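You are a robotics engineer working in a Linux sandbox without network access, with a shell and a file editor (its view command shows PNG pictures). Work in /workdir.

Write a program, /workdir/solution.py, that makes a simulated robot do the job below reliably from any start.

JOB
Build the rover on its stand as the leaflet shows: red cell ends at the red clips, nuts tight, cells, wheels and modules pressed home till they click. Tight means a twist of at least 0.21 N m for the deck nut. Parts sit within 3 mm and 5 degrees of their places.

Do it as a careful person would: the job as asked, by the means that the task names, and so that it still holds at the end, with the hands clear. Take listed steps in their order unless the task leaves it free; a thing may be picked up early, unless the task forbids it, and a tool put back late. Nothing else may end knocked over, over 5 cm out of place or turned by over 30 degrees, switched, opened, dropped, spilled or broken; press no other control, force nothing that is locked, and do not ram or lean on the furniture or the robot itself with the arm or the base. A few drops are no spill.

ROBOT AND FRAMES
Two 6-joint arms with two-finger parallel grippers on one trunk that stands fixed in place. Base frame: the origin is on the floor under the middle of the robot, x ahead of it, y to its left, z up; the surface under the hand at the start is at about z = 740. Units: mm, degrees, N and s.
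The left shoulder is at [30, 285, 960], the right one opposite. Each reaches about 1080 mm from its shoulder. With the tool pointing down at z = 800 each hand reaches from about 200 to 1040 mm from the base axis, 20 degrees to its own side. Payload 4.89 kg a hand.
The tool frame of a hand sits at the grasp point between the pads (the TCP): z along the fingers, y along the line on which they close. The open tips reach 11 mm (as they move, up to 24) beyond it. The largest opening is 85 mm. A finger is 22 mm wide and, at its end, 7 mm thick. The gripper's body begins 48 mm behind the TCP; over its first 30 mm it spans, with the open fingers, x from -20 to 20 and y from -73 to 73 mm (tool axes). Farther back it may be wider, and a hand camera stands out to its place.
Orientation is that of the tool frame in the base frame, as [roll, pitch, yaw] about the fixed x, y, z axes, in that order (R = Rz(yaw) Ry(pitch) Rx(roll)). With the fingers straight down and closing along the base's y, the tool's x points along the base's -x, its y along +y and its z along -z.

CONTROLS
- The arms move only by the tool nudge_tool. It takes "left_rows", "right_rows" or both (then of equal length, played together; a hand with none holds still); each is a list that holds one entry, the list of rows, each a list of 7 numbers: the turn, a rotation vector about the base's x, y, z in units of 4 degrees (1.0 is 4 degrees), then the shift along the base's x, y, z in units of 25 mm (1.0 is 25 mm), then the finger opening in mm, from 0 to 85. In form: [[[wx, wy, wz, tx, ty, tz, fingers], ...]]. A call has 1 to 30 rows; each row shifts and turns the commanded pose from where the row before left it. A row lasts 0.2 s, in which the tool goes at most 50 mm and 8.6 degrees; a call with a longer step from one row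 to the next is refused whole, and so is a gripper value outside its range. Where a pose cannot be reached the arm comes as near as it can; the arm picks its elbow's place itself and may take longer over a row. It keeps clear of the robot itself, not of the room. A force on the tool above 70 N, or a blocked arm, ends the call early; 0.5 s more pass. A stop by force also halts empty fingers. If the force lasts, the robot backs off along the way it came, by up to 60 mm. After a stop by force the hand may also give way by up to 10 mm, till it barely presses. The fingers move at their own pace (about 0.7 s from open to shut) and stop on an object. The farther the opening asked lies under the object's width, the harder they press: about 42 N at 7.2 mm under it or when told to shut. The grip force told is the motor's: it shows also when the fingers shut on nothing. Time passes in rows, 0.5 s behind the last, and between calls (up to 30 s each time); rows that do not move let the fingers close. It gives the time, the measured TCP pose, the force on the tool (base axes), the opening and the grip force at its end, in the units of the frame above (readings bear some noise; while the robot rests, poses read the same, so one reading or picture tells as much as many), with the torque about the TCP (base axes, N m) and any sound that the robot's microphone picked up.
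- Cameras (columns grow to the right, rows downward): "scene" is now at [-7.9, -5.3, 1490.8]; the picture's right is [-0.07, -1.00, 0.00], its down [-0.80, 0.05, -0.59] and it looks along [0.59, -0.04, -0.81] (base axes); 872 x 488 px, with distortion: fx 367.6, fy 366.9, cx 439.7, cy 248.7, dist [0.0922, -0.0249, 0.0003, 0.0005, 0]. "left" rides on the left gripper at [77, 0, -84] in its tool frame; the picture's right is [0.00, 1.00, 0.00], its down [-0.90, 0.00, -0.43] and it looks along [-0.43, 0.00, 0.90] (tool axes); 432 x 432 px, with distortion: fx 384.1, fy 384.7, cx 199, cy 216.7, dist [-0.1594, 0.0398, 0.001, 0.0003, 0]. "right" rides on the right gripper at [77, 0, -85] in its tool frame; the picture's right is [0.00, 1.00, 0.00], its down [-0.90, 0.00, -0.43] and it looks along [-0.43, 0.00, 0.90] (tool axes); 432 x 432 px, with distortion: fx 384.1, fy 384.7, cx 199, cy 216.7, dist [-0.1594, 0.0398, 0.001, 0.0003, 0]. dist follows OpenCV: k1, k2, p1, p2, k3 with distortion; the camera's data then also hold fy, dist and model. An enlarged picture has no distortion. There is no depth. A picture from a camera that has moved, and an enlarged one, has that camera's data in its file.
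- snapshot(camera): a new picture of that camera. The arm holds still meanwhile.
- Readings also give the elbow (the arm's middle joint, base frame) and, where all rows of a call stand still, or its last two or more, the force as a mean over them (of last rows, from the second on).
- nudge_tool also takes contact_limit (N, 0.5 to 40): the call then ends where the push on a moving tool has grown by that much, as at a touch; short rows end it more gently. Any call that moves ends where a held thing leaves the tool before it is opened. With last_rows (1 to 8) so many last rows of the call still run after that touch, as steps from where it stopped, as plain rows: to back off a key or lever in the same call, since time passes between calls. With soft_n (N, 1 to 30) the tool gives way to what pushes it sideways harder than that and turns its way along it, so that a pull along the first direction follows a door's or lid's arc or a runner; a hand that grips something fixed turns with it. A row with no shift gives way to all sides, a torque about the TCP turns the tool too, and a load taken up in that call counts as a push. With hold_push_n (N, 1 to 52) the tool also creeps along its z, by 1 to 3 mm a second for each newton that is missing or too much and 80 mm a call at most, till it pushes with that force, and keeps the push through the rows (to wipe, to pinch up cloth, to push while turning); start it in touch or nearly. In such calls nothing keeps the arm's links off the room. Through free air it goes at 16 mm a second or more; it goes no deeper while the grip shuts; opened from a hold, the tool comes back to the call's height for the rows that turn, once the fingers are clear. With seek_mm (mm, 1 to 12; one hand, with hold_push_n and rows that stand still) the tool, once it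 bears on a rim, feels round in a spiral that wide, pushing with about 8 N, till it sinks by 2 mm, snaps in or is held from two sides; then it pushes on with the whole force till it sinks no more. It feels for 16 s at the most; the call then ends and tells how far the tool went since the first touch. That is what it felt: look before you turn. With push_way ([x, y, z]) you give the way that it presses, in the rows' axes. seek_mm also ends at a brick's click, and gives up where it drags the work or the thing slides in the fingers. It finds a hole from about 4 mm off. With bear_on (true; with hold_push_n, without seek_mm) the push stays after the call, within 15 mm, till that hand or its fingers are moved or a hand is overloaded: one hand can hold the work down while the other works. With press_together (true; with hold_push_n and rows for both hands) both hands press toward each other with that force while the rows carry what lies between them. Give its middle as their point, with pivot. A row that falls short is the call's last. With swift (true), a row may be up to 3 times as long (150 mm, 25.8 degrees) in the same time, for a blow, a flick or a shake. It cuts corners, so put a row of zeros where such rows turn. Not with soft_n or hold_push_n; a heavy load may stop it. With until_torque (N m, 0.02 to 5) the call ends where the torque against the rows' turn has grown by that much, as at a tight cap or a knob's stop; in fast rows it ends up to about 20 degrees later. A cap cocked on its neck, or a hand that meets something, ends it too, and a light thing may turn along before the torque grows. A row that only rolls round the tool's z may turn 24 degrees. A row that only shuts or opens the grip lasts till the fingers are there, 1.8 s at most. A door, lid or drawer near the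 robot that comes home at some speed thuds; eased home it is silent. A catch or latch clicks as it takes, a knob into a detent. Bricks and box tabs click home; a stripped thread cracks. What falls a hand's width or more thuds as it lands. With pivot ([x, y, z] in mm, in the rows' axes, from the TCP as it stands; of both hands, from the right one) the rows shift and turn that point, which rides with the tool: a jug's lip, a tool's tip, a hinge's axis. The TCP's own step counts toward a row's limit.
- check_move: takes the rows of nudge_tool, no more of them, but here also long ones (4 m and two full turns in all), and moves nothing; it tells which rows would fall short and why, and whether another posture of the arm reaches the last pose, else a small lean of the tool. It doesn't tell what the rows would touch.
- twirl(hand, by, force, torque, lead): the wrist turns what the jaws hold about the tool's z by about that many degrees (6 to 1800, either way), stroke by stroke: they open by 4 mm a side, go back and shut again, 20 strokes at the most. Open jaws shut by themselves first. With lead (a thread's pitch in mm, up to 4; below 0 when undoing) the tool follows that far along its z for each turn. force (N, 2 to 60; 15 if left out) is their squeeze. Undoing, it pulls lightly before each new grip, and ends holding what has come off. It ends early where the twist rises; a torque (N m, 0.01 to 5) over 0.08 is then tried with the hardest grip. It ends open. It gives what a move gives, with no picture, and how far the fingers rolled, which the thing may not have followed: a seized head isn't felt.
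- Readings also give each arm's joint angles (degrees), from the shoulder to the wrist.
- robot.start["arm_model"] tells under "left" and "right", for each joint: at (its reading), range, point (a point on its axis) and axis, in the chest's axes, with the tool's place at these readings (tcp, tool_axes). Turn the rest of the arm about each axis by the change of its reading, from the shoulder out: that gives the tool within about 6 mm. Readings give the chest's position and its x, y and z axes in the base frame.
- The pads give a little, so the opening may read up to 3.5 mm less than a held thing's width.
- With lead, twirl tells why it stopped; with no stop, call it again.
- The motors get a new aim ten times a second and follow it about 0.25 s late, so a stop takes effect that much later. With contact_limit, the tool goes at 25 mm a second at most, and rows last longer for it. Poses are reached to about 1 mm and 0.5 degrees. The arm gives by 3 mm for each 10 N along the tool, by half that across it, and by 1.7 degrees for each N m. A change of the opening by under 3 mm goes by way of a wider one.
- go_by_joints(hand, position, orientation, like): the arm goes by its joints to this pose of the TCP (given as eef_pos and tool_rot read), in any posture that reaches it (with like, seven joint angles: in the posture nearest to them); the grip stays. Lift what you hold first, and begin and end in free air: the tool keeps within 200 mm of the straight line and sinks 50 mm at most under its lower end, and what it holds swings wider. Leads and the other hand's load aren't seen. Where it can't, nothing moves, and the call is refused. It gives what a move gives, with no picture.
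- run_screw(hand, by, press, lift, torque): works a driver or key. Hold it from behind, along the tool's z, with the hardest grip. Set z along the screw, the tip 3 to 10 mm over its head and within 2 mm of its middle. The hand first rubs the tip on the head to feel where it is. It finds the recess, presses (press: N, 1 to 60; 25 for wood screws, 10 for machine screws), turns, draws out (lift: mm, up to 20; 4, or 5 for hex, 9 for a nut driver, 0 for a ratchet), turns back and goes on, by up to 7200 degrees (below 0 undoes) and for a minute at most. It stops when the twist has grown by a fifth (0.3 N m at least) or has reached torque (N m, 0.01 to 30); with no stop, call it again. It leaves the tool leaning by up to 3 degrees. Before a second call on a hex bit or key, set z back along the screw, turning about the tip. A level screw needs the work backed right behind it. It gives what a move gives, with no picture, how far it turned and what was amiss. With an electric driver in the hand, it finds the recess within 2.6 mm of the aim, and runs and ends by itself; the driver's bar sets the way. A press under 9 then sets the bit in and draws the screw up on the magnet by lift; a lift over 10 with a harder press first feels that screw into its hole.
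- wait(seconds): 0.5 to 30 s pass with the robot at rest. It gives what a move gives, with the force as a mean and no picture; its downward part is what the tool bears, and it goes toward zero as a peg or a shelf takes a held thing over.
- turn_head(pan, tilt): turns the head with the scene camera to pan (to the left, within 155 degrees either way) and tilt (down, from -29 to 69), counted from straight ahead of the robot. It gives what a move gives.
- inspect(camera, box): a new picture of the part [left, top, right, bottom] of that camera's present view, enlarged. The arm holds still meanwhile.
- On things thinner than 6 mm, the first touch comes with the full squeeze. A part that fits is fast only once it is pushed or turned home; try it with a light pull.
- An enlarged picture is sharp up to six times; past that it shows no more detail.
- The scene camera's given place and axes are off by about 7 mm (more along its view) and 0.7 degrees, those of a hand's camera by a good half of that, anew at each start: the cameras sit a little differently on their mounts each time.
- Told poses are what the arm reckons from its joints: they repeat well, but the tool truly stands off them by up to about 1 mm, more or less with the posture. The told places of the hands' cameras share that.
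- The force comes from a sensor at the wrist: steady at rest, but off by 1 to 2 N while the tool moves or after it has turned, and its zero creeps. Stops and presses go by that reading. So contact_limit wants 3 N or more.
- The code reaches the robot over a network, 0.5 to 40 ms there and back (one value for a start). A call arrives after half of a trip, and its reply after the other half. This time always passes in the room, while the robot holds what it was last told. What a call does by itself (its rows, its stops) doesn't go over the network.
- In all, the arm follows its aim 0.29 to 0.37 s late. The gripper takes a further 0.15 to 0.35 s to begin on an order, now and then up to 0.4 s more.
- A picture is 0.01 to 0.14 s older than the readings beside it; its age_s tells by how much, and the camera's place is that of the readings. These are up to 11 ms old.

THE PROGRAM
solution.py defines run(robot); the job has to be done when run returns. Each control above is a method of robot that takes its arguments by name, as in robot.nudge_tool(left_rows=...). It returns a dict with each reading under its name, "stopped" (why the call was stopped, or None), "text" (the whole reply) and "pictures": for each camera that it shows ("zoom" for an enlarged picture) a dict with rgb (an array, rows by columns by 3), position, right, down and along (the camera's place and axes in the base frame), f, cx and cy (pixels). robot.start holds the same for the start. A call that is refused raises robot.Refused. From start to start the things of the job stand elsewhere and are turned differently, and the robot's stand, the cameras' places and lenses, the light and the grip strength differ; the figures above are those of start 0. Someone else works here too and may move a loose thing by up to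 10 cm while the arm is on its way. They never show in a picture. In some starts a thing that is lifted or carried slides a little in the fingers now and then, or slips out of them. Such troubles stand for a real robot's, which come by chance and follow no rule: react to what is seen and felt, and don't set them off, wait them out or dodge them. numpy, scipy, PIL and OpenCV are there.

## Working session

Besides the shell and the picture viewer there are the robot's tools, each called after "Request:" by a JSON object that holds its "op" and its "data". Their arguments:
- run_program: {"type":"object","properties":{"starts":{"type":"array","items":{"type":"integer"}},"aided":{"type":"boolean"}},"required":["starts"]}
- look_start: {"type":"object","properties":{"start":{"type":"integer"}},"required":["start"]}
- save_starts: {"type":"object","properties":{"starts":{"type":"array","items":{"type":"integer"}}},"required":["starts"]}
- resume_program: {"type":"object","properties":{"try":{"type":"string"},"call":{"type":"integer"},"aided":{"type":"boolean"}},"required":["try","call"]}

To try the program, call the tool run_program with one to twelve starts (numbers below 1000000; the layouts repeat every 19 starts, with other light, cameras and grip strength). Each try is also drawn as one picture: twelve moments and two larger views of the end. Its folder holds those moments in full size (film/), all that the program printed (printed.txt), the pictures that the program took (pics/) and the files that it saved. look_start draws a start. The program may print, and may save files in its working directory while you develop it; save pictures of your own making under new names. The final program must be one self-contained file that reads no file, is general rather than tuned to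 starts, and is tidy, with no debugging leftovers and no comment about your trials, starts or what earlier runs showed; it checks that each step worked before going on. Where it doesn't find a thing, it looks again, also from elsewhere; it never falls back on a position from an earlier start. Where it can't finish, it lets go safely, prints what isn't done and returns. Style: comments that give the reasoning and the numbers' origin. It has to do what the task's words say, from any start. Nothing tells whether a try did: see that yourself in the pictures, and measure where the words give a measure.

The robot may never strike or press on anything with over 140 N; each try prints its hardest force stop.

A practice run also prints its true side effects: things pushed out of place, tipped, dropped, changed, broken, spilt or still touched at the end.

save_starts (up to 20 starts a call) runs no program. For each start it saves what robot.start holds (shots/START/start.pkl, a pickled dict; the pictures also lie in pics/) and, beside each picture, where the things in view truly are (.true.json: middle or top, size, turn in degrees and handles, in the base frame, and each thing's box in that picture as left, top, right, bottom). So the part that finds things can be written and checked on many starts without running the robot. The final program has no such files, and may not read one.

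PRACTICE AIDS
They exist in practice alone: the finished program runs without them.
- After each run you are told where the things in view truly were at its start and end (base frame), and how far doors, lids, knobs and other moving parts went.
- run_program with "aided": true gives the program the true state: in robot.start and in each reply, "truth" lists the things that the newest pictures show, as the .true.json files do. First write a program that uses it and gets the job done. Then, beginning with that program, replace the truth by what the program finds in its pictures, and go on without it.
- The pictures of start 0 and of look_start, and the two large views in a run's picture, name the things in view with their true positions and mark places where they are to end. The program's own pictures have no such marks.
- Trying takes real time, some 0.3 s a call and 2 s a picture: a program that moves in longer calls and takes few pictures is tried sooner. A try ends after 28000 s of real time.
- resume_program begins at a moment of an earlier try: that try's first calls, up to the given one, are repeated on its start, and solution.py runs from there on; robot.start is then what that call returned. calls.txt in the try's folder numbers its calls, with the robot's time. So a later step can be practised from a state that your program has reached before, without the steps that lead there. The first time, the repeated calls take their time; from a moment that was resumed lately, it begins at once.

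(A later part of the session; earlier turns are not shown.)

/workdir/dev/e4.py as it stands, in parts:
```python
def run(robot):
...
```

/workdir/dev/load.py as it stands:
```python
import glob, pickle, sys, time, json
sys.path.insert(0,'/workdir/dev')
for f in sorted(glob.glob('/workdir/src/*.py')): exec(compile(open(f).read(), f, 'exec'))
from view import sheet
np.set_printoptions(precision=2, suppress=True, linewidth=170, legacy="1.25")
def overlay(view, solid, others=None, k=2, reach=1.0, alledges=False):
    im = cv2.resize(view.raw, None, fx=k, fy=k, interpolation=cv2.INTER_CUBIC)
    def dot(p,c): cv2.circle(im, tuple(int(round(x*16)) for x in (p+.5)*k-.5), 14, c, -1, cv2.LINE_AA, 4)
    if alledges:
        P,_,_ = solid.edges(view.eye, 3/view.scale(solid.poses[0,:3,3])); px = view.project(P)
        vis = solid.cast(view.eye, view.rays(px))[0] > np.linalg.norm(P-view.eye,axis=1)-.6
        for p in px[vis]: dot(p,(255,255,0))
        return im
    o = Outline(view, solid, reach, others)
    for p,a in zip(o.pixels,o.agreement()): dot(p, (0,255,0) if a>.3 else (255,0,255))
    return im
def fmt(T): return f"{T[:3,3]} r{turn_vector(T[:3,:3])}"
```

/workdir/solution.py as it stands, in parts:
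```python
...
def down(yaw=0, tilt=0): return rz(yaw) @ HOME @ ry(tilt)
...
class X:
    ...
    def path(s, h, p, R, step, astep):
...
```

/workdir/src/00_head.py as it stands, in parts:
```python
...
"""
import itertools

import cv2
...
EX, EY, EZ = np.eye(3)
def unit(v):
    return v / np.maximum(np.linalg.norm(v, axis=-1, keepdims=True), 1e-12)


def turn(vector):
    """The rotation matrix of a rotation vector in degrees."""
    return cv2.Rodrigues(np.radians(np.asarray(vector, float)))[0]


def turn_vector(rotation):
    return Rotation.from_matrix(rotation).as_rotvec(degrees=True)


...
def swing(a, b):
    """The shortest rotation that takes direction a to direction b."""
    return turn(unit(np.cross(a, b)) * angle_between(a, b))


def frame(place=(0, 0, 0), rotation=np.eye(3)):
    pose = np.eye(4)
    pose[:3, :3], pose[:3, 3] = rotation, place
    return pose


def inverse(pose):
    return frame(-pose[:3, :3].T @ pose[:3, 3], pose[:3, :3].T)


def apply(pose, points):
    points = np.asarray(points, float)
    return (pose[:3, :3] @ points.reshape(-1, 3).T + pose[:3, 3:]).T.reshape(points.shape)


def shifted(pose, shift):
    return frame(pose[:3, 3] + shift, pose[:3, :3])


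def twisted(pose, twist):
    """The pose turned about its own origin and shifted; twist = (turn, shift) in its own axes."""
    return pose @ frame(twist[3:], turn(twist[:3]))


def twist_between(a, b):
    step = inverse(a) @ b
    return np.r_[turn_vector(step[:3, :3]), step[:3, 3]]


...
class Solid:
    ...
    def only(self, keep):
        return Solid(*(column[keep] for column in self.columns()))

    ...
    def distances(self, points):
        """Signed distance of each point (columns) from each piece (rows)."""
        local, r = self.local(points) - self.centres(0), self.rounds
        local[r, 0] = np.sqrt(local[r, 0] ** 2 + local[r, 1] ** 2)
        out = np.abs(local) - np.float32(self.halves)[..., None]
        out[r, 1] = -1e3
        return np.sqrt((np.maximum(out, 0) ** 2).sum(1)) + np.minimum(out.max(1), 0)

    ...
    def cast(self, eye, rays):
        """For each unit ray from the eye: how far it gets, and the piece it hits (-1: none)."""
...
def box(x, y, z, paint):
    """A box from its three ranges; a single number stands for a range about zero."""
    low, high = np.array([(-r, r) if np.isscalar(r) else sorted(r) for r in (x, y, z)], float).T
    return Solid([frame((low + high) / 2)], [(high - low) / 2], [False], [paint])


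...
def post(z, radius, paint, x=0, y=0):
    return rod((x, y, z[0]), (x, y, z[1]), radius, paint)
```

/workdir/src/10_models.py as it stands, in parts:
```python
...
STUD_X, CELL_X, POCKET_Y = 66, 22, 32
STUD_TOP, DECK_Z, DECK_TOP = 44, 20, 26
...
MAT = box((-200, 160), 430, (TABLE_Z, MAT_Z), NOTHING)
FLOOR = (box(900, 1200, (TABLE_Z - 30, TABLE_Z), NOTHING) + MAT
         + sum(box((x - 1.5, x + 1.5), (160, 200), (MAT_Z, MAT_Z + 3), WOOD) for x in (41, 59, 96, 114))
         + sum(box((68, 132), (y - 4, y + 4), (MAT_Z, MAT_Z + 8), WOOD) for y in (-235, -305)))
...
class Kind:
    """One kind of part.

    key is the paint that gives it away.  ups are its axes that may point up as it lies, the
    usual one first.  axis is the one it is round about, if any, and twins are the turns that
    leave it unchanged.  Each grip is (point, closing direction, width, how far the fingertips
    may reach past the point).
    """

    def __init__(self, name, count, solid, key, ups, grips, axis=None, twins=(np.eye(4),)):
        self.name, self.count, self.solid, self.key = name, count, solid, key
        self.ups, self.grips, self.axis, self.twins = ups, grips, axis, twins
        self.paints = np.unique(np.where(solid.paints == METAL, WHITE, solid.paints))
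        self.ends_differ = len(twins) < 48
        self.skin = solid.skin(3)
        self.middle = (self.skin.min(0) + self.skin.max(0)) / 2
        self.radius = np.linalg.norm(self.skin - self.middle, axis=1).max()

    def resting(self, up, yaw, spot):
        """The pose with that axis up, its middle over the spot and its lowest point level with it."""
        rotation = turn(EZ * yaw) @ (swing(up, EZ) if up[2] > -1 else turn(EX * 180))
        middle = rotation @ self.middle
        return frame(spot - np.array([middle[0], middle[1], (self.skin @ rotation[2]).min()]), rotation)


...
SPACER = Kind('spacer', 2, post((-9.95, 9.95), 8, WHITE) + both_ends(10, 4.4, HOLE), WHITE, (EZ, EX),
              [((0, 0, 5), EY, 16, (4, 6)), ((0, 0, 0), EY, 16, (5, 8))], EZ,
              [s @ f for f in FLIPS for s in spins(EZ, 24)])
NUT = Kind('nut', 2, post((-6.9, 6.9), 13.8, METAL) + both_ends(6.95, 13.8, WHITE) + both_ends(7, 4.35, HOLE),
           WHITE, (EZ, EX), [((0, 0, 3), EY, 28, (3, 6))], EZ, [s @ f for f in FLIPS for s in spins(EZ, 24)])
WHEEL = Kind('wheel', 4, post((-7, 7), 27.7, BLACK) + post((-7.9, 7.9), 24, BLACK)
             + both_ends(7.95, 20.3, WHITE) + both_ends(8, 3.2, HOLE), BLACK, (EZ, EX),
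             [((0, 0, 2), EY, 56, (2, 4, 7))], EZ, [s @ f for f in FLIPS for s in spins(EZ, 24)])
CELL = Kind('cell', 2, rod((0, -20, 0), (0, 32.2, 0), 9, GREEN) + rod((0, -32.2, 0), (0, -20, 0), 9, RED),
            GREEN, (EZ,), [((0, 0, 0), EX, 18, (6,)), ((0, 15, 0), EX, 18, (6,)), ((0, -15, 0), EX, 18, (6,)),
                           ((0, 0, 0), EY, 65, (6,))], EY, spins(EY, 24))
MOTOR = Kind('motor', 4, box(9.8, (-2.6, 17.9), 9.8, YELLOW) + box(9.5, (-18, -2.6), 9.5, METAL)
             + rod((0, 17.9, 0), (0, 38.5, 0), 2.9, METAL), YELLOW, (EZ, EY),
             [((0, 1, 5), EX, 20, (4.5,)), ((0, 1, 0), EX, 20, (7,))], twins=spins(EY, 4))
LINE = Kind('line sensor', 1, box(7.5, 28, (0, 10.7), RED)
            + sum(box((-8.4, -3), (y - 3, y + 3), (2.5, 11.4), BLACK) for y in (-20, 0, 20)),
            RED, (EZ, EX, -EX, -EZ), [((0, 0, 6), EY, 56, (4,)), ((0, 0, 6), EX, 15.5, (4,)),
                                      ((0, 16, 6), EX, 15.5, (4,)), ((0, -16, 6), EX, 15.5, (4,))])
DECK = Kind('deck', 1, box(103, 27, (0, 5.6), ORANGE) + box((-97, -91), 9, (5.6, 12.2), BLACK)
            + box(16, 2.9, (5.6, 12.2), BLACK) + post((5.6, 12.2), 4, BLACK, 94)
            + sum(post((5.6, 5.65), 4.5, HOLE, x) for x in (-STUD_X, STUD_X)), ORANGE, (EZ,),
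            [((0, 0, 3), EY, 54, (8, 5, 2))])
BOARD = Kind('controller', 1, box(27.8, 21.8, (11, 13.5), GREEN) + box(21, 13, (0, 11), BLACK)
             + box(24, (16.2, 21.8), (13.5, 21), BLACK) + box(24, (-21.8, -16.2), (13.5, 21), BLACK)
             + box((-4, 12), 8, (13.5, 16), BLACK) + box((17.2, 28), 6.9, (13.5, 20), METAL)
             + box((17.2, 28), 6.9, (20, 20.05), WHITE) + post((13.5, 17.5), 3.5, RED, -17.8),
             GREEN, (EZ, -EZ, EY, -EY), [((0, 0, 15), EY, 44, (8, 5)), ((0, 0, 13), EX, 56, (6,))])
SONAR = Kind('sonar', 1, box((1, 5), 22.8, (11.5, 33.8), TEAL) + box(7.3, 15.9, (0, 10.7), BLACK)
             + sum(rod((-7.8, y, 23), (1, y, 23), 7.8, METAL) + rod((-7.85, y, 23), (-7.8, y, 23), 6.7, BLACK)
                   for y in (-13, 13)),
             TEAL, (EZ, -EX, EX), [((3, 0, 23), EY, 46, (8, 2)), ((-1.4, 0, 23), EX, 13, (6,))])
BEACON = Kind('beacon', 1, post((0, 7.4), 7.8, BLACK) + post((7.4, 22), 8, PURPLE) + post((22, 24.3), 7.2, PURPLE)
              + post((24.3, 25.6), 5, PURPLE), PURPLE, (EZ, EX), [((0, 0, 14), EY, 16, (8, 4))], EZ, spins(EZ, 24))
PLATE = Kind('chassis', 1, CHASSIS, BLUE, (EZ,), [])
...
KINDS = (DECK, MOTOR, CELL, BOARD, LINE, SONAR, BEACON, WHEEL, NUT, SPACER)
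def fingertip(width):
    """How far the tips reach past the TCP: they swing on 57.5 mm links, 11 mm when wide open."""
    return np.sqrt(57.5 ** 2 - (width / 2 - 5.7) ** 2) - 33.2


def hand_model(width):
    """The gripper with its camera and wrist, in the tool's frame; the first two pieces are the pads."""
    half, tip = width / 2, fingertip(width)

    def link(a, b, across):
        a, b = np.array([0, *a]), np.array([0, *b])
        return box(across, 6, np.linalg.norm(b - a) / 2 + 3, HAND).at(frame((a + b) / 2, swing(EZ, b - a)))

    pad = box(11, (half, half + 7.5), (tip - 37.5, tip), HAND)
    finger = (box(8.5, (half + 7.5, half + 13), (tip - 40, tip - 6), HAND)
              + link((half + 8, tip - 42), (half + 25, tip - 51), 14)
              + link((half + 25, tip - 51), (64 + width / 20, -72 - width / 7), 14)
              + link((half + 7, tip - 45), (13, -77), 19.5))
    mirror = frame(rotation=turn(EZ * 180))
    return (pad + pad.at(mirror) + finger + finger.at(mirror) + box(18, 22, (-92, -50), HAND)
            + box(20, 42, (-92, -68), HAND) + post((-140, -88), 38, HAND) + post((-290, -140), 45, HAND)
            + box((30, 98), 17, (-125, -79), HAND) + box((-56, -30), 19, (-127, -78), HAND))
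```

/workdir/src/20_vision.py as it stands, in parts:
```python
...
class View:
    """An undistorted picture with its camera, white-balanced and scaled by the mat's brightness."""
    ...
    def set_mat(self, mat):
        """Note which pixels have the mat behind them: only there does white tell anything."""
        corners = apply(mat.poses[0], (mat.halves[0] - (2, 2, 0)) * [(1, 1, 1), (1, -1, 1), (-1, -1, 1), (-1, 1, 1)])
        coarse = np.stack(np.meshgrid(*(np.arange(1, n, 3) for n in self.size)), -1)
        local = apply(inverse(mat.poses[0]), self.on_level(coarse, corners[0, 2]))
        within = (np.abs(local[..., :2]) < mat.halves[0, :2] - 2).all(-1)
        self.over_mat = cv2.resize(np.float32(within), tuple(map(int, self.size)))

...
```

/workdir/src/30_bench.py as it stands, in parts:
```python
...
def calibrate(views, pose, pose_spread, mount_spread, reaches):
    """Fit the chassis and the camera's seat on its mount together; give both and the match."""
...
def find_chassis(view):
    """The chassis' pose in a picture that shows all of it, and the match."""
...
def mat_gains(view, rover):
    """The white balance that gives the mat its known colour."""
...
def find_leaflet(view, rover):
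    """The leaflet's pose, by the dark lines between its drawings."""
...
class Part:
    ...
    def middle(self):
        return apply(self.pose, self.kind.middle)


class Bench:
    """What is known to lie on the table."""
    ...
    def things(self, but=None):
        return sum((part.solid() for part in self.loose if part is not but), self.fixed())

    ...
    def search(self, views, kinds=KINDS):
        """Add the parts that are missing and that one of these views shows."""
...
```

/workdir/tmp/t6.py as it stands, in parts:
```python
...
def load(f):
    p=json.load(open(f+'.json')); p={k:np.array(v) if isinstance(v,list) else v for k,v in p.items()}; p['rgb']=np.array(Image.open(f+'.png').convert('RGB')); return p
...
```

```bash
cd /workdir
python3 - <<'EOF'
p='/workdir/src/10_models.py'
s=open(p).read()
a=s.index("def hand_model(width):")
s=s[:a]+'''def fingers(width):
    """The two fingers in the tool's frame; the first two pieces are their pads."""
    half, tip = width / 2, fingertip(width)

    def link(a, b, across):
        a, b = np.array([0, *a]), np.array([0, *b])
        return box(across, 6, np.linalg.norm(b - a) / 2 + 3, HAND).at(frame((a + b) / 2, swing(EZ, b - a)))

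    pad = box(11, (half, half + 7.5), (tip - 37.5, tip), HAND)
    finger = (box(8.5, (half + 7.5, half + 13), (tip - 40, tip - 6), HAND)
              + link((half + 8, tip - 42), (half + 25, tip - 51), 14)
              + link((half + 25, tip - 51), (64 + width / 20, -72 - width / 7), 14)
              + link((half + 7, tip - 45), (13, -77), 19.5))
    mirror = frame(rotation=turn(EZ * 180))
    return pad + pad.at(mirror) + finger + finger.at(mirror)


# The gripper's body, the wrist, the camera and the plug opposite it.
PALM = (box(18, 22, (-92, -50), HAND) + box(20, 42, (-92, -68), HAND) + post((-140, -88), 38, HAND)
        + post((-290, -140), 45, HAND) + box((30, 98), 17, (-125, -79), HAND) + box((-56, -30), 19, (-127, -78), HAND))


@functools.lru_cache(None)
def hand_model(width):
    """The whole hand at that opening, as a solid and as points on its surface."""
    solid = fingers(width)
    return solid + PALM, np.concatenate([solid.only(slice(2)).skin(3.7), solid.only(slice(2, None)).skin(7), PALM.skin(16)])
'''
# grips: (point, closing direction, width, deepest reach, least reach)
s=s.replace("[((0, 0, 5), EY, 16, (4, 6)), ((0, 0, 0), EY, 16, (5, 8))]","[((0, 0, 5), EY, 16, 6, 3), ((0, 0, 0), EY, 16, 6, 2)]")
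s=s.replace("[((0, 0, 3), EY, 28, (3, 6))]","[((0, 0, 2), EY, 28, 4, 0)]")
s=s.replace("[((0, 0, 2), EY, 56, (2, 4, 7))]","[((0, 0, 0), EY, 56, 6, 0)]")
s=s.replace("""[((0, 0, 0), EX, 18, (6,)), ((0, 15, 0), EX, 18, (6,)), ((0, -15, 0), EX, 18, (6,)),
                           ((0, 0, 0), EY, 65, (6,))]""","""[((0, y, 0), EX, 18, 6, 3) for y in (0, 7, -7, 20, -20)] + [((0, 0, 0), EY, 65, 6, 0)]""")
s=s.replace("[((0, 1, 5), EX, 20, (4.5,)), ((0, 1, 0), EX, 20, (7,))]","[((0, 2, 4), EX, 20, 7, 2)]")
s=s.replace("""[((0, 0, 6), EY, 56, (4,)), ((0, 0, 6), EX, 15.5, (4,)),
                                      ((0, 16, 6), EX, 15.5, (4,)), ((0, -16, 6), EX, 15.5, (4,))])""","""[((0, 0, 6), EY, 56, 3, 0)] + [((0, y, 6), EX, 16, 3, 0) for y in (0, 18, -18)])""")
s=s.replace("[((0, 0, 3), EY, 54, (8, 5, 2))]","[((x, 0, 3), EY, 54, 6, 1) for x in (0, 30, -30, 60, -60)]")
s=s.replace("[((0, 0, 15), EY, 44, (8, 5)), ((0, 0, 13), EX, 56, (6,))]","[((0, 0, 15), EY, 44, 8, 2), ((0, 0, 13), EX, 56, 6, 2)]")
s=s.replace("[((3, 0, 23), EY, 46, (8, 2)), ((-1.4, 0, 23), EX, 13, (6,))]","[((3, 0, 23), EY, 46, 8, 2), ((-1.4, 0, 23), EX, 13, 6, 2)]")
s=s.replace("[((0, 0, 14), EY, 16, (8, 4))]","[((0, 0, 14), EY, 16, 8, 3)]")
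s=s.replace("""Each grip is (point, closing direction, width, how far the fingertips
    may reach past the point).""","""Each grip is (point, closing direction, width, and the most and the least
    that the fingertips may reach past the point), the best grip first.""")
open(p,'w').write(s)
p='/workdir/src/00_head.py'
s=open(p).read()
s=s.replace("import itertools\n","import functools\nimport itertools\n")
open(p,'w').write(s)
EOF
cat > src/40_arm.py <<'EOF'


# ------------------------------------------------------------------------------------ the arms

DOWN = np.diag([-1.0, 1.0, -1.0])       # fingers straight down, camera on the robot's side


class Trouble(Exception):
    """A step did not go as planned."""


def pointing(yaw=0, tilt=0):
    """The tool pointing down, turned by yaw and then tilted so as to raise its camera."""
    return turn(EZ * yaw) @ DOWN @ turn(EY * tilt)


def between(start, goal, step, long_way=False):
    """Poses on the straight way from start to goal, at most step mm and 8 degrees apart."""
    lean = turn_vector(swing(start[:3, 2], goal[:3, 2]))
    roll = turn_vector((turn(lean) @ start[:3, :3]).T @ goal[:3, :3])[2]
    roll -= long_way * np.copysign(360, roll)
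    shift = goal[:3, 3] - start[:3, 3]
    count = int(max(np.linalg.norm(shift) / step, (np.linalg.norm(lean) + abs(roll)) / 8)) + 1
    return [frame(start[:3, 3] + share * shift, turn(lean * share) @ start[:3, :3] @ turn(EZ * roll * share))
            for share in np.arange(1, count + 1) / count]


class Arm:
    """One arm with its gripper and camera."""

    JOINTS = [0, 1, 3, 4, 5, 6]         # the readings have a seventh entry that never moves

    def __init__(self, robot, side, readings):
        self.robot, self.side, self.readings = robot, side, readings
        self.sign = 1 if side == 'left' else -1
        self.opening, self.load, self.clicked = 85, None, False
        self.mount, self.gains = np.eye(4), np.ones(3)
        self.camera = inverse(self.pose) @ View(robot.start['pictures'][side]).told
        model = robot.start['arm_model'][side]
        chest = frame(robot.start['chest position'], np.array(robot.start['chest axes']).T)
        self.zero, self.range = (np.array(model[key])[self.JOINTS] for key in ('at', 'range'))
        self.points = apply(chest, np.array(model['point'])[self.JOINTS])
        self.axes = unit(np.array(model['axis'])[self.JOINTS] @ chest[:3, :3].T)
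        self.tool = chest @ frame(model['tcp'], np.array(model['tool_axes']).T)

    @property
    def pose(self):
        angles = self.readings[self.side + '_tool_rot']
        return frame(self.readings[self.side + '_eef_pos'], Rotation.from_euler('xyz', angles, degrees=True).as_matrix())

    @property
    def joints(self):
        return np.array(self.readings[self.side + '_joint angles'])[self.JOINTS]

    @property
    def width(self):
        return self.readings[self.side + '_width']

    @property
    def force(self):
        return np.array(self.readings[self.side + '_contact_force'])

    def chain(self, joints):
        """The tool's pose at these joint angles, with a point on each joint's axis and that axis."""
        rotation, shift, points, axes = np.eye(3), np.zeros(3), [], []
        for point, axis, angle in zip(self.points, self.axes, joints - self.zero):
            points.append(rotation @ point + shift)
            axes.append(rotation @ axis)
            rotation = rotation @ turn(axis * angle)
            shift = points[-1] - rotation @ point
        return frame(shift, rotation) @ self.tool, np.array(points), np.array(axes)

    def solve(self, goal, joints=None):
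        """Joint angles for a pose, near the given ones or in the usual posture; None if out of reach."""
        fresh = joints is None
        if fresh:
            roll = turn_vector(self.tool[:3, :3].T @ swing(goal[:3, 2], self.tool[:3, 2]) @ goal[:3, :3])[2]
            joints = self.zero + np.eye(6)[5] * roll * np.sign(self.axes[5] @ self.tool[:3, 2])
        for _ in range(30):
            pose, points, axes = self.chain(joints)
            # A radian counts as 300 mm; the damping keeps the steps small near full stretch.
            error = np.r_[goal[:3, 3] - pose[:3, 3], 300 * np.radians(turn_vector(goal[:3, :3] @ pose[:3, :3].T))]
            if np.linalg.norm(error) < 0.5:
                if fresh:
                    joints[5] = (joints[5] + 180) % 360 - 180
                room = np.minimum(joints - self.range[:, 0], self.range[:, 1] - joints)
                return joints if (room > (5, 5, 12, 5, 5, 5)).all() and 25 < abs(joints[4]) < 155 else None
            jacobian = np.vstack([np.cross(axes, pose[:3, 3] - points).T, 300 * axes.T])
            step = np.degrees(jacobian.T @ np.linalg.solve(jacobian @ jacobian.T + 25 * np.eye(6), error))
            joints = joints + step * min(1, 20 / np.abs(step).max())
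        return None

    def links(self, joints):
        """Points along the forearm and the wrist, which are about 55 mm in radius."""
        points = self.chain(joints)[1]
        return np.concatenate([np.linspace(a, b, 4) for a, b in zip(points[2:4], points[3:5])])

    def route(self, start, goal, joints, step=40):
        """A straight way that the joints can follow, as (pose, joint angles) pairs, or None.

        The wrist turns less than a full circle, so it may have to roll the long way round.
        """
        for long_way in (False, True):
            found, angles = [], joints
            for pose in between(start, goal, step, long_way):
                angles = self.solve(pose, angles)
                if angles is None:
                    break
                found.append((pose, angles))
            else:
                return found
        return None

    def call(self, control, **arguments):
        reply = getattr(self.robot, control)(**arguments)
        self.readings.update(reply)
        self.clicked |= 'click' in reply['text']
        return reply

    def play(self, poses, **options):
        """Go through these poses; give the reason if the move ended early."""
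        poses = [self.pose, *poses]
        rows = [[*map(float, turn_vector(b[:3, :3] @ a[:3, :3].T) / 4), *map(float, (b[:3, 3] - a[:3, 3]) / 25),
                 float(self.opening)] for a, b in zip(poses, poses[1:])]
        for first in range(0, len(rows), 30):
            stopped = self.call('nudge_tool', **{self.side + '_rows': [rows[first:first + 30]]}, **options)['stopped']
            if stopped:
                return stopped
        return None

    def follow(self, poses):
        """Go through these poses in free air."""
        stopped = self.play([*poses, poses[-1]])
        if stopped:
            raise Trouble(f'the {self.side} arm was stopped: {stopped}')
        error = twist_between(self.pose, poses[-1])
        if np.linalg.norm(error[3:]) > 12 or np.linalg.norm(error[:3]) > 4:
            raise Trouble(f'the {self.side} arm fell short of its aim')

    def line(self, goal, step=25):
        self.follow(between(self.pose, goal, step))

    def trim(self, goal, tolerance=0.2):
        """Go to a pose nearby and take out what the arm's sag leaves over."""
        for _ in range(4):
            error = twist_between(self.pose, goal)
            if np.linalg.norm(error[3:]) < tolerance and np.linalg.norm(error[:3]) < tolerance:
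                break
            self.line(goal, 10)

    def feel(self, goal, limit=4, step=4):
        """Go slowly toward a pose; give whether something was touched on the way."""
        return self.play(between(self.pose, goal, step), contact_limit=limit) is not None

    def grip(self, opening):
        self.opening = float(np.clip(opening, 0, 85))
        self.play([self.pose] * 2)

    def look(self):
        """A view through the hand's camera; an enlargement of the whole picture has no distortion."""
        rows, columns = self.robot.start['pictures'][self.side]['rgb'].shape[:2]
        picture = self.robot.inspect(camera=self.side, box=[0, 0, columns, rows])['pictures']['zoom']
        return View(picture, self.mount, self.gains, fingers(np.clip(self.width, 0, 85)).at(self.pose))

    def facing(self, point, distance, rotation):
        """The pose with that rotation from which the camera sees the point in its middle."""
        return frame(point - rotation @ apply(self.camera, EZ * distance), rotation)
EOF
cat > src/50_plan.py <<'EOF'


# ------------------------------------------------------------------------------------ planning

HOVER = 40          # the hand takes its last look this far short of a grasp
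PLAY = 7            # the fingers open by this much to let go


def clearance(obstacles, width, pose):
    """The least distance, up to 8 mm, between the hand at that pose and the obstacles."""
    solid, skin = hand_model(round(width))
    obstacles = obstacles.at(inverse(pose))
    near = solid.distances(obstacles.poses[:, :3, 3]).min(0) < np.linalg.norm(obstacles.halves, axis=1) + 8
    return float(obstacles.only(near).distances(skin).min(initial=8))


def gap(obstacles, kind, pose):
    """The least distance, up to 50 mm, between a part at that pose and the obstacles."""
    near = obstacles.near(apply(pose, kind.middle), kind.radius + 50)
    return float(near.distances(apply(pose, kind.skin)).min(initial=50))


def lean(pose):
    """How far the fingers point from straight down."""
    return np.degrees(np.arccos(np.clip(-pose[..., 2, 2], -1, 1)))


class Place:
    """Where a part is to go: its pose there, and the way by which it comes in.

    The part starts travel mm short of that pose.  slant is how far the fingers may point off the
    way, push the force that seats it, and turns are the other poses that would do as well.
    """

    def __init__(self, kind, pose, travel, slant, push=0, way=-EZ, turns=None):
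        self.kind, self.pose, self.travel, self.slant, self.push, self.way = kind, pose, travel, slant, push, way
        self.turns = np.array(kind.twins if turns is None else turns)

    def at(self, rover):
        return Place(self.kind, rover @ self.pose, self.travel, self.slant, self.push, rover[:3, :3] @ self.way, self.turns)


class Plan:
    """A way to take a part and set it in a place: the hand's poses at both ends."""

    def __init__(self, cost, arm, width, opening, pick, slide, put):
        self.cost, self.arm, self.width, self.opening = cost, arm, width, opening
        self.pick, self.slide, self.put = pick, slide, put


@functools.lru_cache(None)
def grasps(kind):
    """All grasps of a kind as (cost, width, the hand's pose in the part's frame)."""
    found = []
    for rank, (point, closing, width, most, least) in enumerate(kind.grips):
        for side, angle in itertools.product((1, -1), range(0, 360, 15)):
            along = turn(closing * angle) @ -EZ
            rotation = np.array([np.cross(side * closing, along), side * closing, along]).T
            # A tilted pad gets deeper with its corner, so it may also grip 6 mm off its middle.
            for offset, reach in itertools.product((0, 6, -6) if angle % 90 else (0,), np.arange(most, least - 0.1, -1.5)):
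                pose = frame(point - rotation @ (offset, 0, fingertip(width) - reach), rotation)
                found.append((1.5 * min(rank, 3) + abs(offset) / 6 + 0.6 * (most - reach), width, pose))
    return found


class Planner:
    """Chooses the arm and the grasp with which a part gets to a place and nothing is hit."""

    def __init__(self, bench, part, arms, failed=()):
        self.part, self.arms, self.failed = part, arms, failed
        self.floor = FLOOR.at(bench.rover)
        self.things = bench.things(but=part)
        self.picks = {}

    def room(self, width, pose):
        """Clearance from things; the floor's height is well known, so 1.2 mm is ample there."""
        floor = clearance(self.floor, width, pose)
        return floor - 1.2 if floor < 1.2 else clearance(self.things, width, pose)

    def reaches(self, arm, poses):
        joints = None
        for pose in poses:
            joints = arm.solve(pose, joints)
            if joints is None or (self.floor + self.things).distances(arm.links(joints)).min() < 65:
                return False
        return True

    def choose(self, poses, costs, judge):
        """The least (cost, ...) that judge gives for these poses; it only ever adds to their costs."""
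        best = None
        for k in np.argsort(costs):
            if costs[k] >= (best[0] if best else 100):
                break
            verdict = judge(poses[k])
            if verdict and (best is None or costs[k] + verdict[0] < best[0]):
                best = (costs[k] + verdict[0], poses[k], *verdict[1:])
        return best

    @staticmethod
    def awkwardness(poses):
        """The cost of the hand's orientation: upright with the camera toward the robot is best."""
        return np.where(lean(poses) > 61, 100, lean(poses) / 10 + 0.3 * (1 + poses[:, 0, 0]))

    def slide(self, width, pose):
        """The shift along the floor that frees the part from under an overhang, or None."""
        kind, shifts = self.part.kind, [np.zeros(3)]
        shifts += [turn(EZ * a) @ EX * far + 1.5 * EZ for far in (12, 25, 45) for a in range(0, 360, 45)]
        least = min(0.5, gap(self.things, kind, self.part.pose) - 0.3)
        for shift in shifts:
            way = [shift * share for share in (0.5, 1)] + [shift + EZ * z for z in (6, 12, 20, 30, 45)]
            if all(gap(self.things, kind, shifted(self.part.pose, s)) > least for s in way) and \
                    all(clearance(self.things, width, shifted(pose, s)) > 0.5 for s in way[::2]):
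                return shift
        return None

    def judge_pick(self, arm, width, pose):
        if self.room(width, pose) < 1:
            return None
        options = []
        for spare in (16, 10, 6):
            opening = min(85, width + spare)
            room = min(self.room(opening, twisted(pose, (0, 0, 0, 0, 0, -back))) for back in (0, 12, 26, HOVER))
            options.append((0.3 * (16 - spare) + 1.5 * max(0, 5 - room), opening, room))
            if room >= 5:
                break
        cost, opening, room = min(option for option in options if option[2] >= 1 or option is options[-1])
        hover = twisted(pose, (0, 0, 0, 0, 0, -HOVER))
        if room < 1 or not self.reaches(arm, (pose, hover, shifted(pose, 90 * EZ))):
            return None
        slide = self.slide(width, pose)
        if slide is None:
            return None
        eye, skin = (hover @ arm.camera)[:3, 3], apply(self.part.pose, self.part.kind.skin[::7])
        hidden = np.mean(self.things.cast(eye, unit(skin - eye))[0] < np.linalg.norm(skin - eye, axis=1) - 3)
        tried = sum(other is arm and np.linalg.norm(twist_between(pose, before)[:3]) < 20 for other, before in self.failed)
        return cost + 6 * hidden + 4 * tried, opening, slide

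    def judge_put(self, arm, width, place, pose):
        start = shifted(pose, -place.way * place.travel)
        room = min(self.room(width, pose), self.room(width + PLAY, pose))
        if room < 1:
            return None
        room = min(room, self.room(width, start), self.room(width, (start + pose) / 2),
                   self.room(width + PLAY, twisted(pose, (0, 0, 0, 0, 0, -15))))
        if room < 1 or not self.reaches(arm, (pose, start, shifted(start, 60 * EZ))):
            return None
        return (max(0, 4 - room),)

    def plan(self, place, busy=None):
        """The best plan, or None.  busy is the arm that is out already: changing arms takes time."""
        kind, options, best = self.part.kind, [], None
        for index, (cost, width, grasp) in enumerate(grasps(kind)):
            picks, puts = self.part.pose @ np.array(kind.twins) @ grasp, place.pose @ place.turns @ grasp
            pick_costs = self.awkwardness(picks)
            put_costs = np.where(puts[:, :3, 2] @ place.way < np.cos(np.radians(place.slant + 1)), 100, self.awkwardness(puts))
            for arm in self.arms:
                stretch = np.linalg.norm(self.part.middle()[:2] - arm.points[0, :2]) / 150 + (arm is not busy) * 0.7
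                options.append((cost + stretch + pick_costs.min() + put_costs.min(), cost + stretch, index, arm,
                                picks, pick_costs, puts, put_costs))
        for least, cost, index, arm, picks, pick_costs, puts, put_costs in sorted(options, key=lambda o: o[0]):
            if least >= (best.cost - 0.3 if best else 100):
                break
            _, width, grasp = grasps(kind)[index]
            body = hand_model(round(width))[0].only(slice(4, None)).at(grasp)
            if body.only(np.arange(len(body)) != 2).distances(kind.skin).min() < 0.5:
                continue
            if (index, arm) not in self.picks:
                self.picks[index, arm] = self.choose(picks, pick_costs, lambda pose: self.judge_pick(arm, width, pose))
            pick = self.picks[index, arm]
            put = pick and self.choose(puts, put_costs, lambda pose: self.judge_put(arm, width, place, pose))
            if put and (best is None or cost + pick[0] + put[0] < best.cost):
                best = Plan(cost + pick[0] + put[0], arm, width, pick[2], pick[1], pick[3], put[1])
        return best
EOF
python3 - <<'EOF'
p='/workdir/src/10_models.py'
s=open(p).read()
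s=s.replace("""    finger = (box(8.5, (half + 7.5, half + 13), (tip - 40, tip - 6), HAND)
              + link((half + 8, tip - 42), (half + 25, tip - 51), 14)
              + link((half + 25, tip - 51), (64 + width / 20, -72 - width / 7), 14)
              + link((half + 7, tip - 45), (13, -77), 19.5))
    mirror = frame(rotation=turn(EZ * 180))
    return pad + pad.at(mirror) + finger + finger.at(mirror)""","""    back = box(8.5, (half + 7.5, half + 13), (tip - 40, tip - 6), HAND)
    links = (link((half + 8, tip - 42), (half + 25, tip - 51), 14)
             + link((half + 25, tip - 51), (64 + width / 20, -72 - width / 7), 14)
             + link((half + 7, tip - 45), (13, -77), 19.5))
    return sum(piece + piece.at(frame(rotation=turn(EZ * 180))) for piece in (pad, back, links))""")
open(p,'w').write(s)
p='/workdir/src/50_plan.py'
s=open(p).read()
s=s.replace("""            body = hand_model(round(width))[0].only(slice(4, None)).at(grasp)
            if body.only(np.arange(len(body)) != 2).distances(kind.skin).min() < 0.5:
""","""            if hand_model(round(width))[0].only(slice(2, None)).at(grasp).distances(kind.skin).min() < 0.5:
""")
open(p,'w').write(s)
EOF
cat > src/60_build.py <<'EOF'


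# ------------------------------------------------------------------------------------ the build

def places():
    """The leaflet's steps in their order, each a list of places in the rover's frame."""
    corners = [(x, side) for side in (1, -1) for x in (STUD_X, -STUD_X)]
    return [
        [Place(SPACER, frame((x, 0, 10)), 50, 60) for x in (STUD_X, -STUD_X)],
        [Place(CELL, frame((x, 0, 9)), 20, 0, 25) for x in (CELL_X, -CELL_X)],
        [Place(LINE, frame((-105.2, 0, 0)), 14, 0, 25)],
        [Place(MOTOR, frame((x, side * POCKET_Y, 10), turn(EZ * (90 - 90 * side))), 15, 15, 10) for x, side in corners],
        [Place(DECK, frame((0, 0, DECK_Z)), 30, 15)],
        [Place(NUT, frame((x, 0, DECK_TOP + 7)), 24, 0) for x in (STUD_X, -STUD_X)],
        [Place(WHEEL, frame((x, side * 65, 10), turn(EX * 90)), 20, 60, 25, -side * EY) for x, side in corners],
        [Place(BOARD, frame((0, 0, DECK_TOP)), 14, 0, 25)],
        [Place(BEACON, frame((94, 0, DECK_TOP)), 14, 0, 25), Place(SONAR, frame((-94, 0, DECK_TOP)), 14, 0, 25)],
    ]
EOF
cat > dev/t_plan.py <<'EOF'
exec(open('/workdir/dev/load.py').read())
class Fake: pass
def bench_of(s):
    import os
    f=f'tmp/bench{s}.pkl'
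    tr=json.load(open(f'shots/{s}/pics/000_scene.true.json'))['things']
    o=np.mean([t['centre'] for t in tr if t['name']=='gear motor'],0)+[107.5,0,21]
    if not os.path.exists(f):
        d=pickle.load(open(f'runs/007_start{s}/shots.pkl','rb'))
        M=View(d['M']); T,sc=find_chassis(M); g=mat_gains(M,T); V=[View(d[k],gains=g) for k in 'MLR']; R=frame(o)
        for v in V: v.pose=shifted(v.pose,o-T[:3,3])
        calibrate(V,R,[.01]*6,[.7,.7,.7,7,7,12],(4,3,2,1.5,1))
        for v in V: v.set_mat(MAT.at(R))
        b=Bench(R); b.leaflet,sc=find_leaflet(V[0],R); b.search(V[1:])
        pickle.dump((b.leaflet,[(p.kind.name,p.pose) for p in b.loose]),open(f,'wb'))
    L,P=pickle.load(open(f,'rb')); b=Bench(frame(o)); b.leaflet=L; K={k.name:k for k in KINDS}
    b.loose=[Part(K[n],p) for n,p in P]
    return b
if __name__=='__main__':
  for s in map(int,sys.argv[1:]):
    r=Fake(); r.start=pickle.load(open(f'shots/{s}/start.pkl','rb')); rd=dict(r.start); arms=[Arm(r,k,rd) for k in ('left','right')]
    b=bench_of(s); print('start',s,b.rover[:3,3])
    for step in places():
        for pl in step:
            pl=pl.at(b.rover); t=time.time()
            c=[(Planner(b,p,arms).plan(pl),p) for p in b.loose if p.kind is pl.kind]; c=[x for x in c if x[0]]
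            if not c: print('  ',pl.kind.name,'NONE',round(time.time()-t,1)); b.fitted.append(Part(pl.kind,pl.pose)); continue
            P,p=min(c,key=lambda x:x[0].cost); g=apply(inverse(P.pick),p.middle())
            yaw=lambda T: round(np.degrees(np.arctan2(-T[1,0],-T[0,0])))
            print(f'   {pl.kind.name:11} {time.time()-t:4.1f}s cost {P.cost:4.1f} {P.arm.side:5} w{P.width} o{P.opening} pick lean {lean(P.pick):.0f} yaw {yaw(P.pick)} put lean {lean(P.put):.0f} yaw {yaw(P.put)} mid {g.round(0)} slide {P.slide.round(0)}')
            b.loose.remove(p); b.fitted.append(Part(pl.kind,pl.pose))
EOF
export OMP_NUM_THREADS=1 OPENBLAS_NUM_THREADS=1; timeout 550 python3 dev/t_plan.py 3 17
```

```text
start 3 [635. -50. 781.]
   spacer      22.7s cost  6.9 left  w16 o32 pick lean 0 yaw 0 put lean 0 yaw 0 mid [ 0.  0. 25.] slide [0. 0. 0.]
   spacer      21.0s cost 18.0 right w16 o32 pick lean 15 yaw 75 put lean 15 yaw 45 mid [-5.  0. 26.] slide [0. 0. 0.]
   cell         1.1s cost  7.0 left  w18 o34 pick lean 0 yaw 41 put lean 0 yaw 90 mid [ 0.  0. 20.] slide [0. 0. 0.]
   cell         0.6s cost  7.2 left  w18 o34 pick lean 0 yaw -88 put lean 0 yaw -90 mid [ 0. -0. 18.] slide [8. 8. 2.]
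   line sensor NONE 0.2
   motor        1.5s cost  7.3 right w20 o36 pick lean 0 yaw -90 put lean 0 yaw 90 mid [-8.  0. 26.] slide [0. 0. 0.]
   motor        1.1s cost  7.6 right w20 o36 pick lean 0 yaw 90 put lean 0 yaw -90 mid [ 8.  0. 26.] slide [0. 0. 0.]
   motor        0.7s cost  7.6 left  w20 o36 pick lean 0 yaw -90 put lean 0 yaw 90 mid [ 8.  0. 26.] slide [0. 0. 0.]
   motor        0.4s cost  7.9 left  w20 o36 pick lean 0 yaw 90 put lean 0 yaw -90 mid [-8. -0. 26.] slide [0. 0. 0.]
   deck         0.7s cost 15.3 right w54 o70 pick lean 2 yaw 90 put lean 0 yaw 0 mid [-60.   0.  16.] slide [0. 0. 0.]
   nut          0.2s cost  4.5 right w28 o44 pick lean 0 yaw 0 put lean 0 yaw 0 mid [ 0.  0. 22.] slide [0. 0. 0.]
   nut          0.1s cost  5.0 right w28 o44 pick lean 0 yaw 0 put lean 0 yaw 0 mid [-0. -0. 22.] slide [0. 0. 0.]
   wheel        6.1s cost 15.1 left  w56 o72 pick lean 30 yaw 0 put lean 60 yaw 90 mid [ 6.  0. 15.] slide [0. 0. 0.]
   wheel        3.0s cost 15.0 right w56 o72 pick lean 30 yaw -15 put lean 60 yaw 90 mid [ 6.  0. 15.] slide [0. 0. 0.]
   wheel        4.2s cost 15.1 right w56 o72 pick lean 30 yaw 0 put lean 60 yaw -90 mid [ 6.  0. 15.] slide [0. 0. 0.]
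   wheel        1.3s cost 15.5 left  w56 o72 pick lean 45 yaw 45 put lean 47 yaw -75 mid [ 6. -0. 15.] slide [0. 0. 0.]
   controller   0.2s cost  5.3 left  w44 o60 pick lean 0 yaw 0 put lean 0 yaw 0 mid [-0.  0. 18.] slide [0. 0. 0.]
   beacon NONE 0.1
   sonar        0.2s cost  5.2 left  w46 o62 pick lean 0 yaw -32 put lean 0 yaw 0 mid [ 3. -0. 20.] slide [0. 0. 0.]
start 17 [535.   49.5 781. ]
   spacer       3.7s cost  7.4 right w16 o32 pick lean 0 yaw 0 put lean 0 yaw 0 mid [ 0.  0. 25.] slide [0. 0. 0.]
   spacer NONE 0.0
   cell         1.7s cost  5.8 left  w18 o34 pick lean 0 yaw -53 put lean 0 yaw 90 mid [ 0. -0. 20.] slide [0. 0. 0.]
   cell         1.0s cost  7.6 left  w18 o34 pick lean 0 yaw 30 put lean 0 yaw -90 mid [-0. -0. 20.] slide [0. 0. 0.]
   line sensor NONE 0.2
   motor        1.6s cost  6.7 left  w20 o36 pick lean 0 yaw 85 put lean 0 yaw 90 mid [-8.  0. 26.] slide [0. 0. 0.]
   motor        1.2s cost  7.0 left  w20 o36 pick lean 0 yaw 86 put lean 0 yaw 90 mid [-8.  0. 26.] slide [0. 0. 0.]
   motor        0.9s cost  7.1 right w20 o36 pick lean 0 yaw -90 put lean 0 yaw -90 mid [-8.  0. 26.] slide [0. 0. 0.]
   motor        0.4s cost  7.4 right w20 o36 pick lean 0 yaw -90 put lean 0 yaw -90 mid [-8.  0. 26.] slide [0. 0. 0.]
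   deck         0.4s cost  5.1 right w54 o70 pick lean 1 yaw 90 put lean 0 yaw 0 mid [ 0.  0. 11.] slide [0. 0. 0.]
   nut          0.4s cost  4.0 right w28 o44 pick lean 0 yaw 0 put lean 0 yaw 0 mid [ 0.  0. 22.] slide [0. 0. 0.]
   nut          0.3s cost  5.2 right w28 o44 pick lean 0 yaw 75 put lean 0 yaw 0 mid [ 0.  0. 22.] slide [0. 0. 0.]
   wheel        6.7s cost 14.4 left  w56 o72 pick lean 30 yaw 45 put lean 60 yaw 90 mid [ 6. -0. 15.] slide [0. 0. 0.]
   wheel        4.4s cost 14.5 left  w56 o72 pick lean 29 yaw 75 put lean 60 yaw 90 mid [ 6.  0. 15.] slide [0. 0. 0.]
   wheel        2.3s cost 14.5 right w56 o72 pick lean 30 yaw -45 put lean 60 yaw -90 mid [ 6.  0. 15.] slide [0. 0. 0.]
   wheel        1.1s cost 14.6 right w56 o72 pick lean 30 yaw -15 put lean 60 yaw -90 mid [ 6.  0. 15.] slide [0. 0. 0.]
   controller   0.2s cost  4.4 left  w44 o60 pick lean 0 yaw -168 put lean 0 yaw 0 mid [-0.  0. 18.] slide [0. 0. 0.]
   beacon       0.1s cost  3.6 right w16 o32 pick lean 0 yaw 0 put lean 0 yaw 0 mid [ 0.  0. 17.] slide [0. 0. 0.]
   sonar NONE 0.2
```

```bash
cd /workdir && export OMP_NUM_THREADS=1 OPENBLAS_NUM_THREADS=1; python3 - <<'EOF'
p='/workdir/src/50_plan.py'
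s=open(p).read()
s=s.replace("""    found = []
    for rank, (point""","""    found = {}
    for rank, (point""").replace("""                found.append((1.5 * min(rank, 3) + abs(offset) / 6 + 0.6 * (most - reach), width, pose))
    return found
""","""                alike = min(tuple(twin.ravel()) for twin in np.round(kind.twins @ pose + 1e-6, 2))
                found.setdefault(alike, (1.5 * min(rank, 3) + abs(offset) / 6 + 0.6 * (most - reach), width, pose))
    return list(found.values())
""").replace("np.array(kind.twins) @ grasp","kind.twins @ grasp")
open(p,'w').write(s)
p='/workdir/src/10_models.py'
s=open(p).read()
s=s.replace("self.ups, self.grips, self.axis, self.twins = ups, grips, axis, twins","self.ups, self.grips, self.axis, self.twins = ups, grips, axis, np.array(twins)")
open(p,'w').write(s)
EOF
cat > tmp/d.py <<'EOF'
__name__='x'
exec(open('/workdir/dev/t_plan.py').read())
s=3
r=Fake(); r.start=pickle.load(open(f'shots/{s}/start.pkl','rb')); rd=dict(r.start); arms=[Arm(r,k,rd) for k in ('left','right')]
b=bench_of(s)
print([(k.name,len(grasps(k))) for k in KINDS], len(hand_model(20)[1]))
for pl in (places()[2][0],places()[8][0]):
    pl=pl.at(b.rover); p=[p for p in b.loose if p.kind is pl.kind][0]; P=Planner(b,p,arms); print(fmt(p.pose))
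    c,w,g=grasps(p.kind)[0]; print(fmt(g), clearance(P.floor,w,p.pose@g),clearance(P.things,w,p.pose@g),P.judge_pick(arms[1],w,p.pose@g),P.judge_put(arms[1],w,pl,pl.pose@g),clearance(P.things,w,pl.pose@g),arms[1].solve(p.pose@g),arms[1].solve(pl.pose@g))
    j=arms[1].solve(pl.pose@g); print(arms[1].links(j), (P.floor+P.things).distances(arms[1].links(j)).min(0))
import cProfile,pstats
pl=places()[0][0].at(b.rover)
cProfile.run('[Planner(b,p,arms).plan(pl) for p in b.loose if p.kind is SPACER]','tmp/prof'); pstats.Stats('tmp/prof').sort_stats('cumtime').print_stats(12)
EOF
python3 tmp/d.py 2>&1 | cut -c1-200 | grep -v '^$'
```

```text
[('deck', 2560), ('motor', 512), ('cell', 990), ('controller', 1024), ('line sensor', 1536), ('sonar', 1024), ('beacon', 256), ('wheel', 160), ('nut', 192), ('spacer', 288)] 1850
[ 635.49 -351.03  761.4 ] r[   0.46 -179.98   -0.19]
[ 0.   0.  22.8] r[  0. 180.   0.] -14.89394760131836 8.0 None (1.0,) 3.0 None [ 25.28  29.81 106.37 136.19  90.    25.28]
[[ 248.21 -323.48 1328.75]
 [ 330.02 -284.84 1234.44]
 [ 411.82 -246.2  1140.13]
 [ 493.62 -207.57 1045.82]
 [ 493.62 -207.57 1045.82]
 [ 475.54 -169.28 1045.82]
 [ 457.45 -131.   1045.82]
 [ 439.36  -92.72 1045.82]] [588.75 494.44 379.64 276.25 276.25 266.4  259.08 258.38]
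[ 805.57 -309.21  740.22] r[-0.2  -1.11 -0.  ]
[ 0.    0.   30.25] r[  0. 180.   0.] -0.60595703125 8.0 None (0,) 8.0 [ -1.73  48.6   77.36 127.08  90.17  -1.73] [ 18.86  45.55  71.5  117.05  90.    18.85]
[[ 345.   -315.38 1257.6 ]
 [ 455.14 -277.76 1198.16]
 [ 565.27 -240.14 1138.71]
 [ 675.41 -202.53 1079.27]
 [ 675.41 -202.53 1079.27]
 [ 661.72 -162.46 1079.27]
 [ 648.03 -122.4  1079.27]
 [ 634.34  -82.34 1079.27]] [514.08 433.86 365.66 296.41 296.41 280.03 269.27 264.4 ]
Tue Dec 22 22:23:07 2026    tmp/prof
         2414547 function calls (2372561 primitive calls) in 10.808 seconds
   Ordered by: cumulative time
   List reduced from 197 to 12 due to restriction <12>
   ncalls  tottime  percall  cumtime  percall filename:lineno(function)
        1    0.000    0.000   10.808   10.808 {built-in method builtins.exec}
        1    0.001    0.001   10.807   10.807 <string>:1(<module>)
        2    0.037    0.018   10.805    5.402 /workdir/src/50_plan.py:150(plan)
      370    0.030    0.000   10.635    0.029 /workdir/src/50_plan.py:89(choose)
    19242    0.295    0.000    7.059    0.000 /workdir/src/50_plan.py:9(clearance)
    11377    0.028    0.000    6.901    0.001 /workdir/src/50_plan.py:76(room)
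     7877    0.012    0.000    6.776    0.001 /workdir/src/50_plan.py:168(<lambda>)
     7877    0.017    0.000    6.764    0.001 /workdir/src/50_plan.py:117(judge_pick)
    41905    3.235    0.000    5.637    0.000 /workdir/src/00_head.py:121(distances)
      888    0.001    0.000    3.821    0.004 /workdir/src/50_plan.py:170(<lambda>)
      888    0.012    0.000    3.819    0.004 /workdir/src/50_plan.py:139(judge_put)
      217    0.008    0.000    2.827    0.013 /workdir/src/50_plan.py:81(reaches)
```

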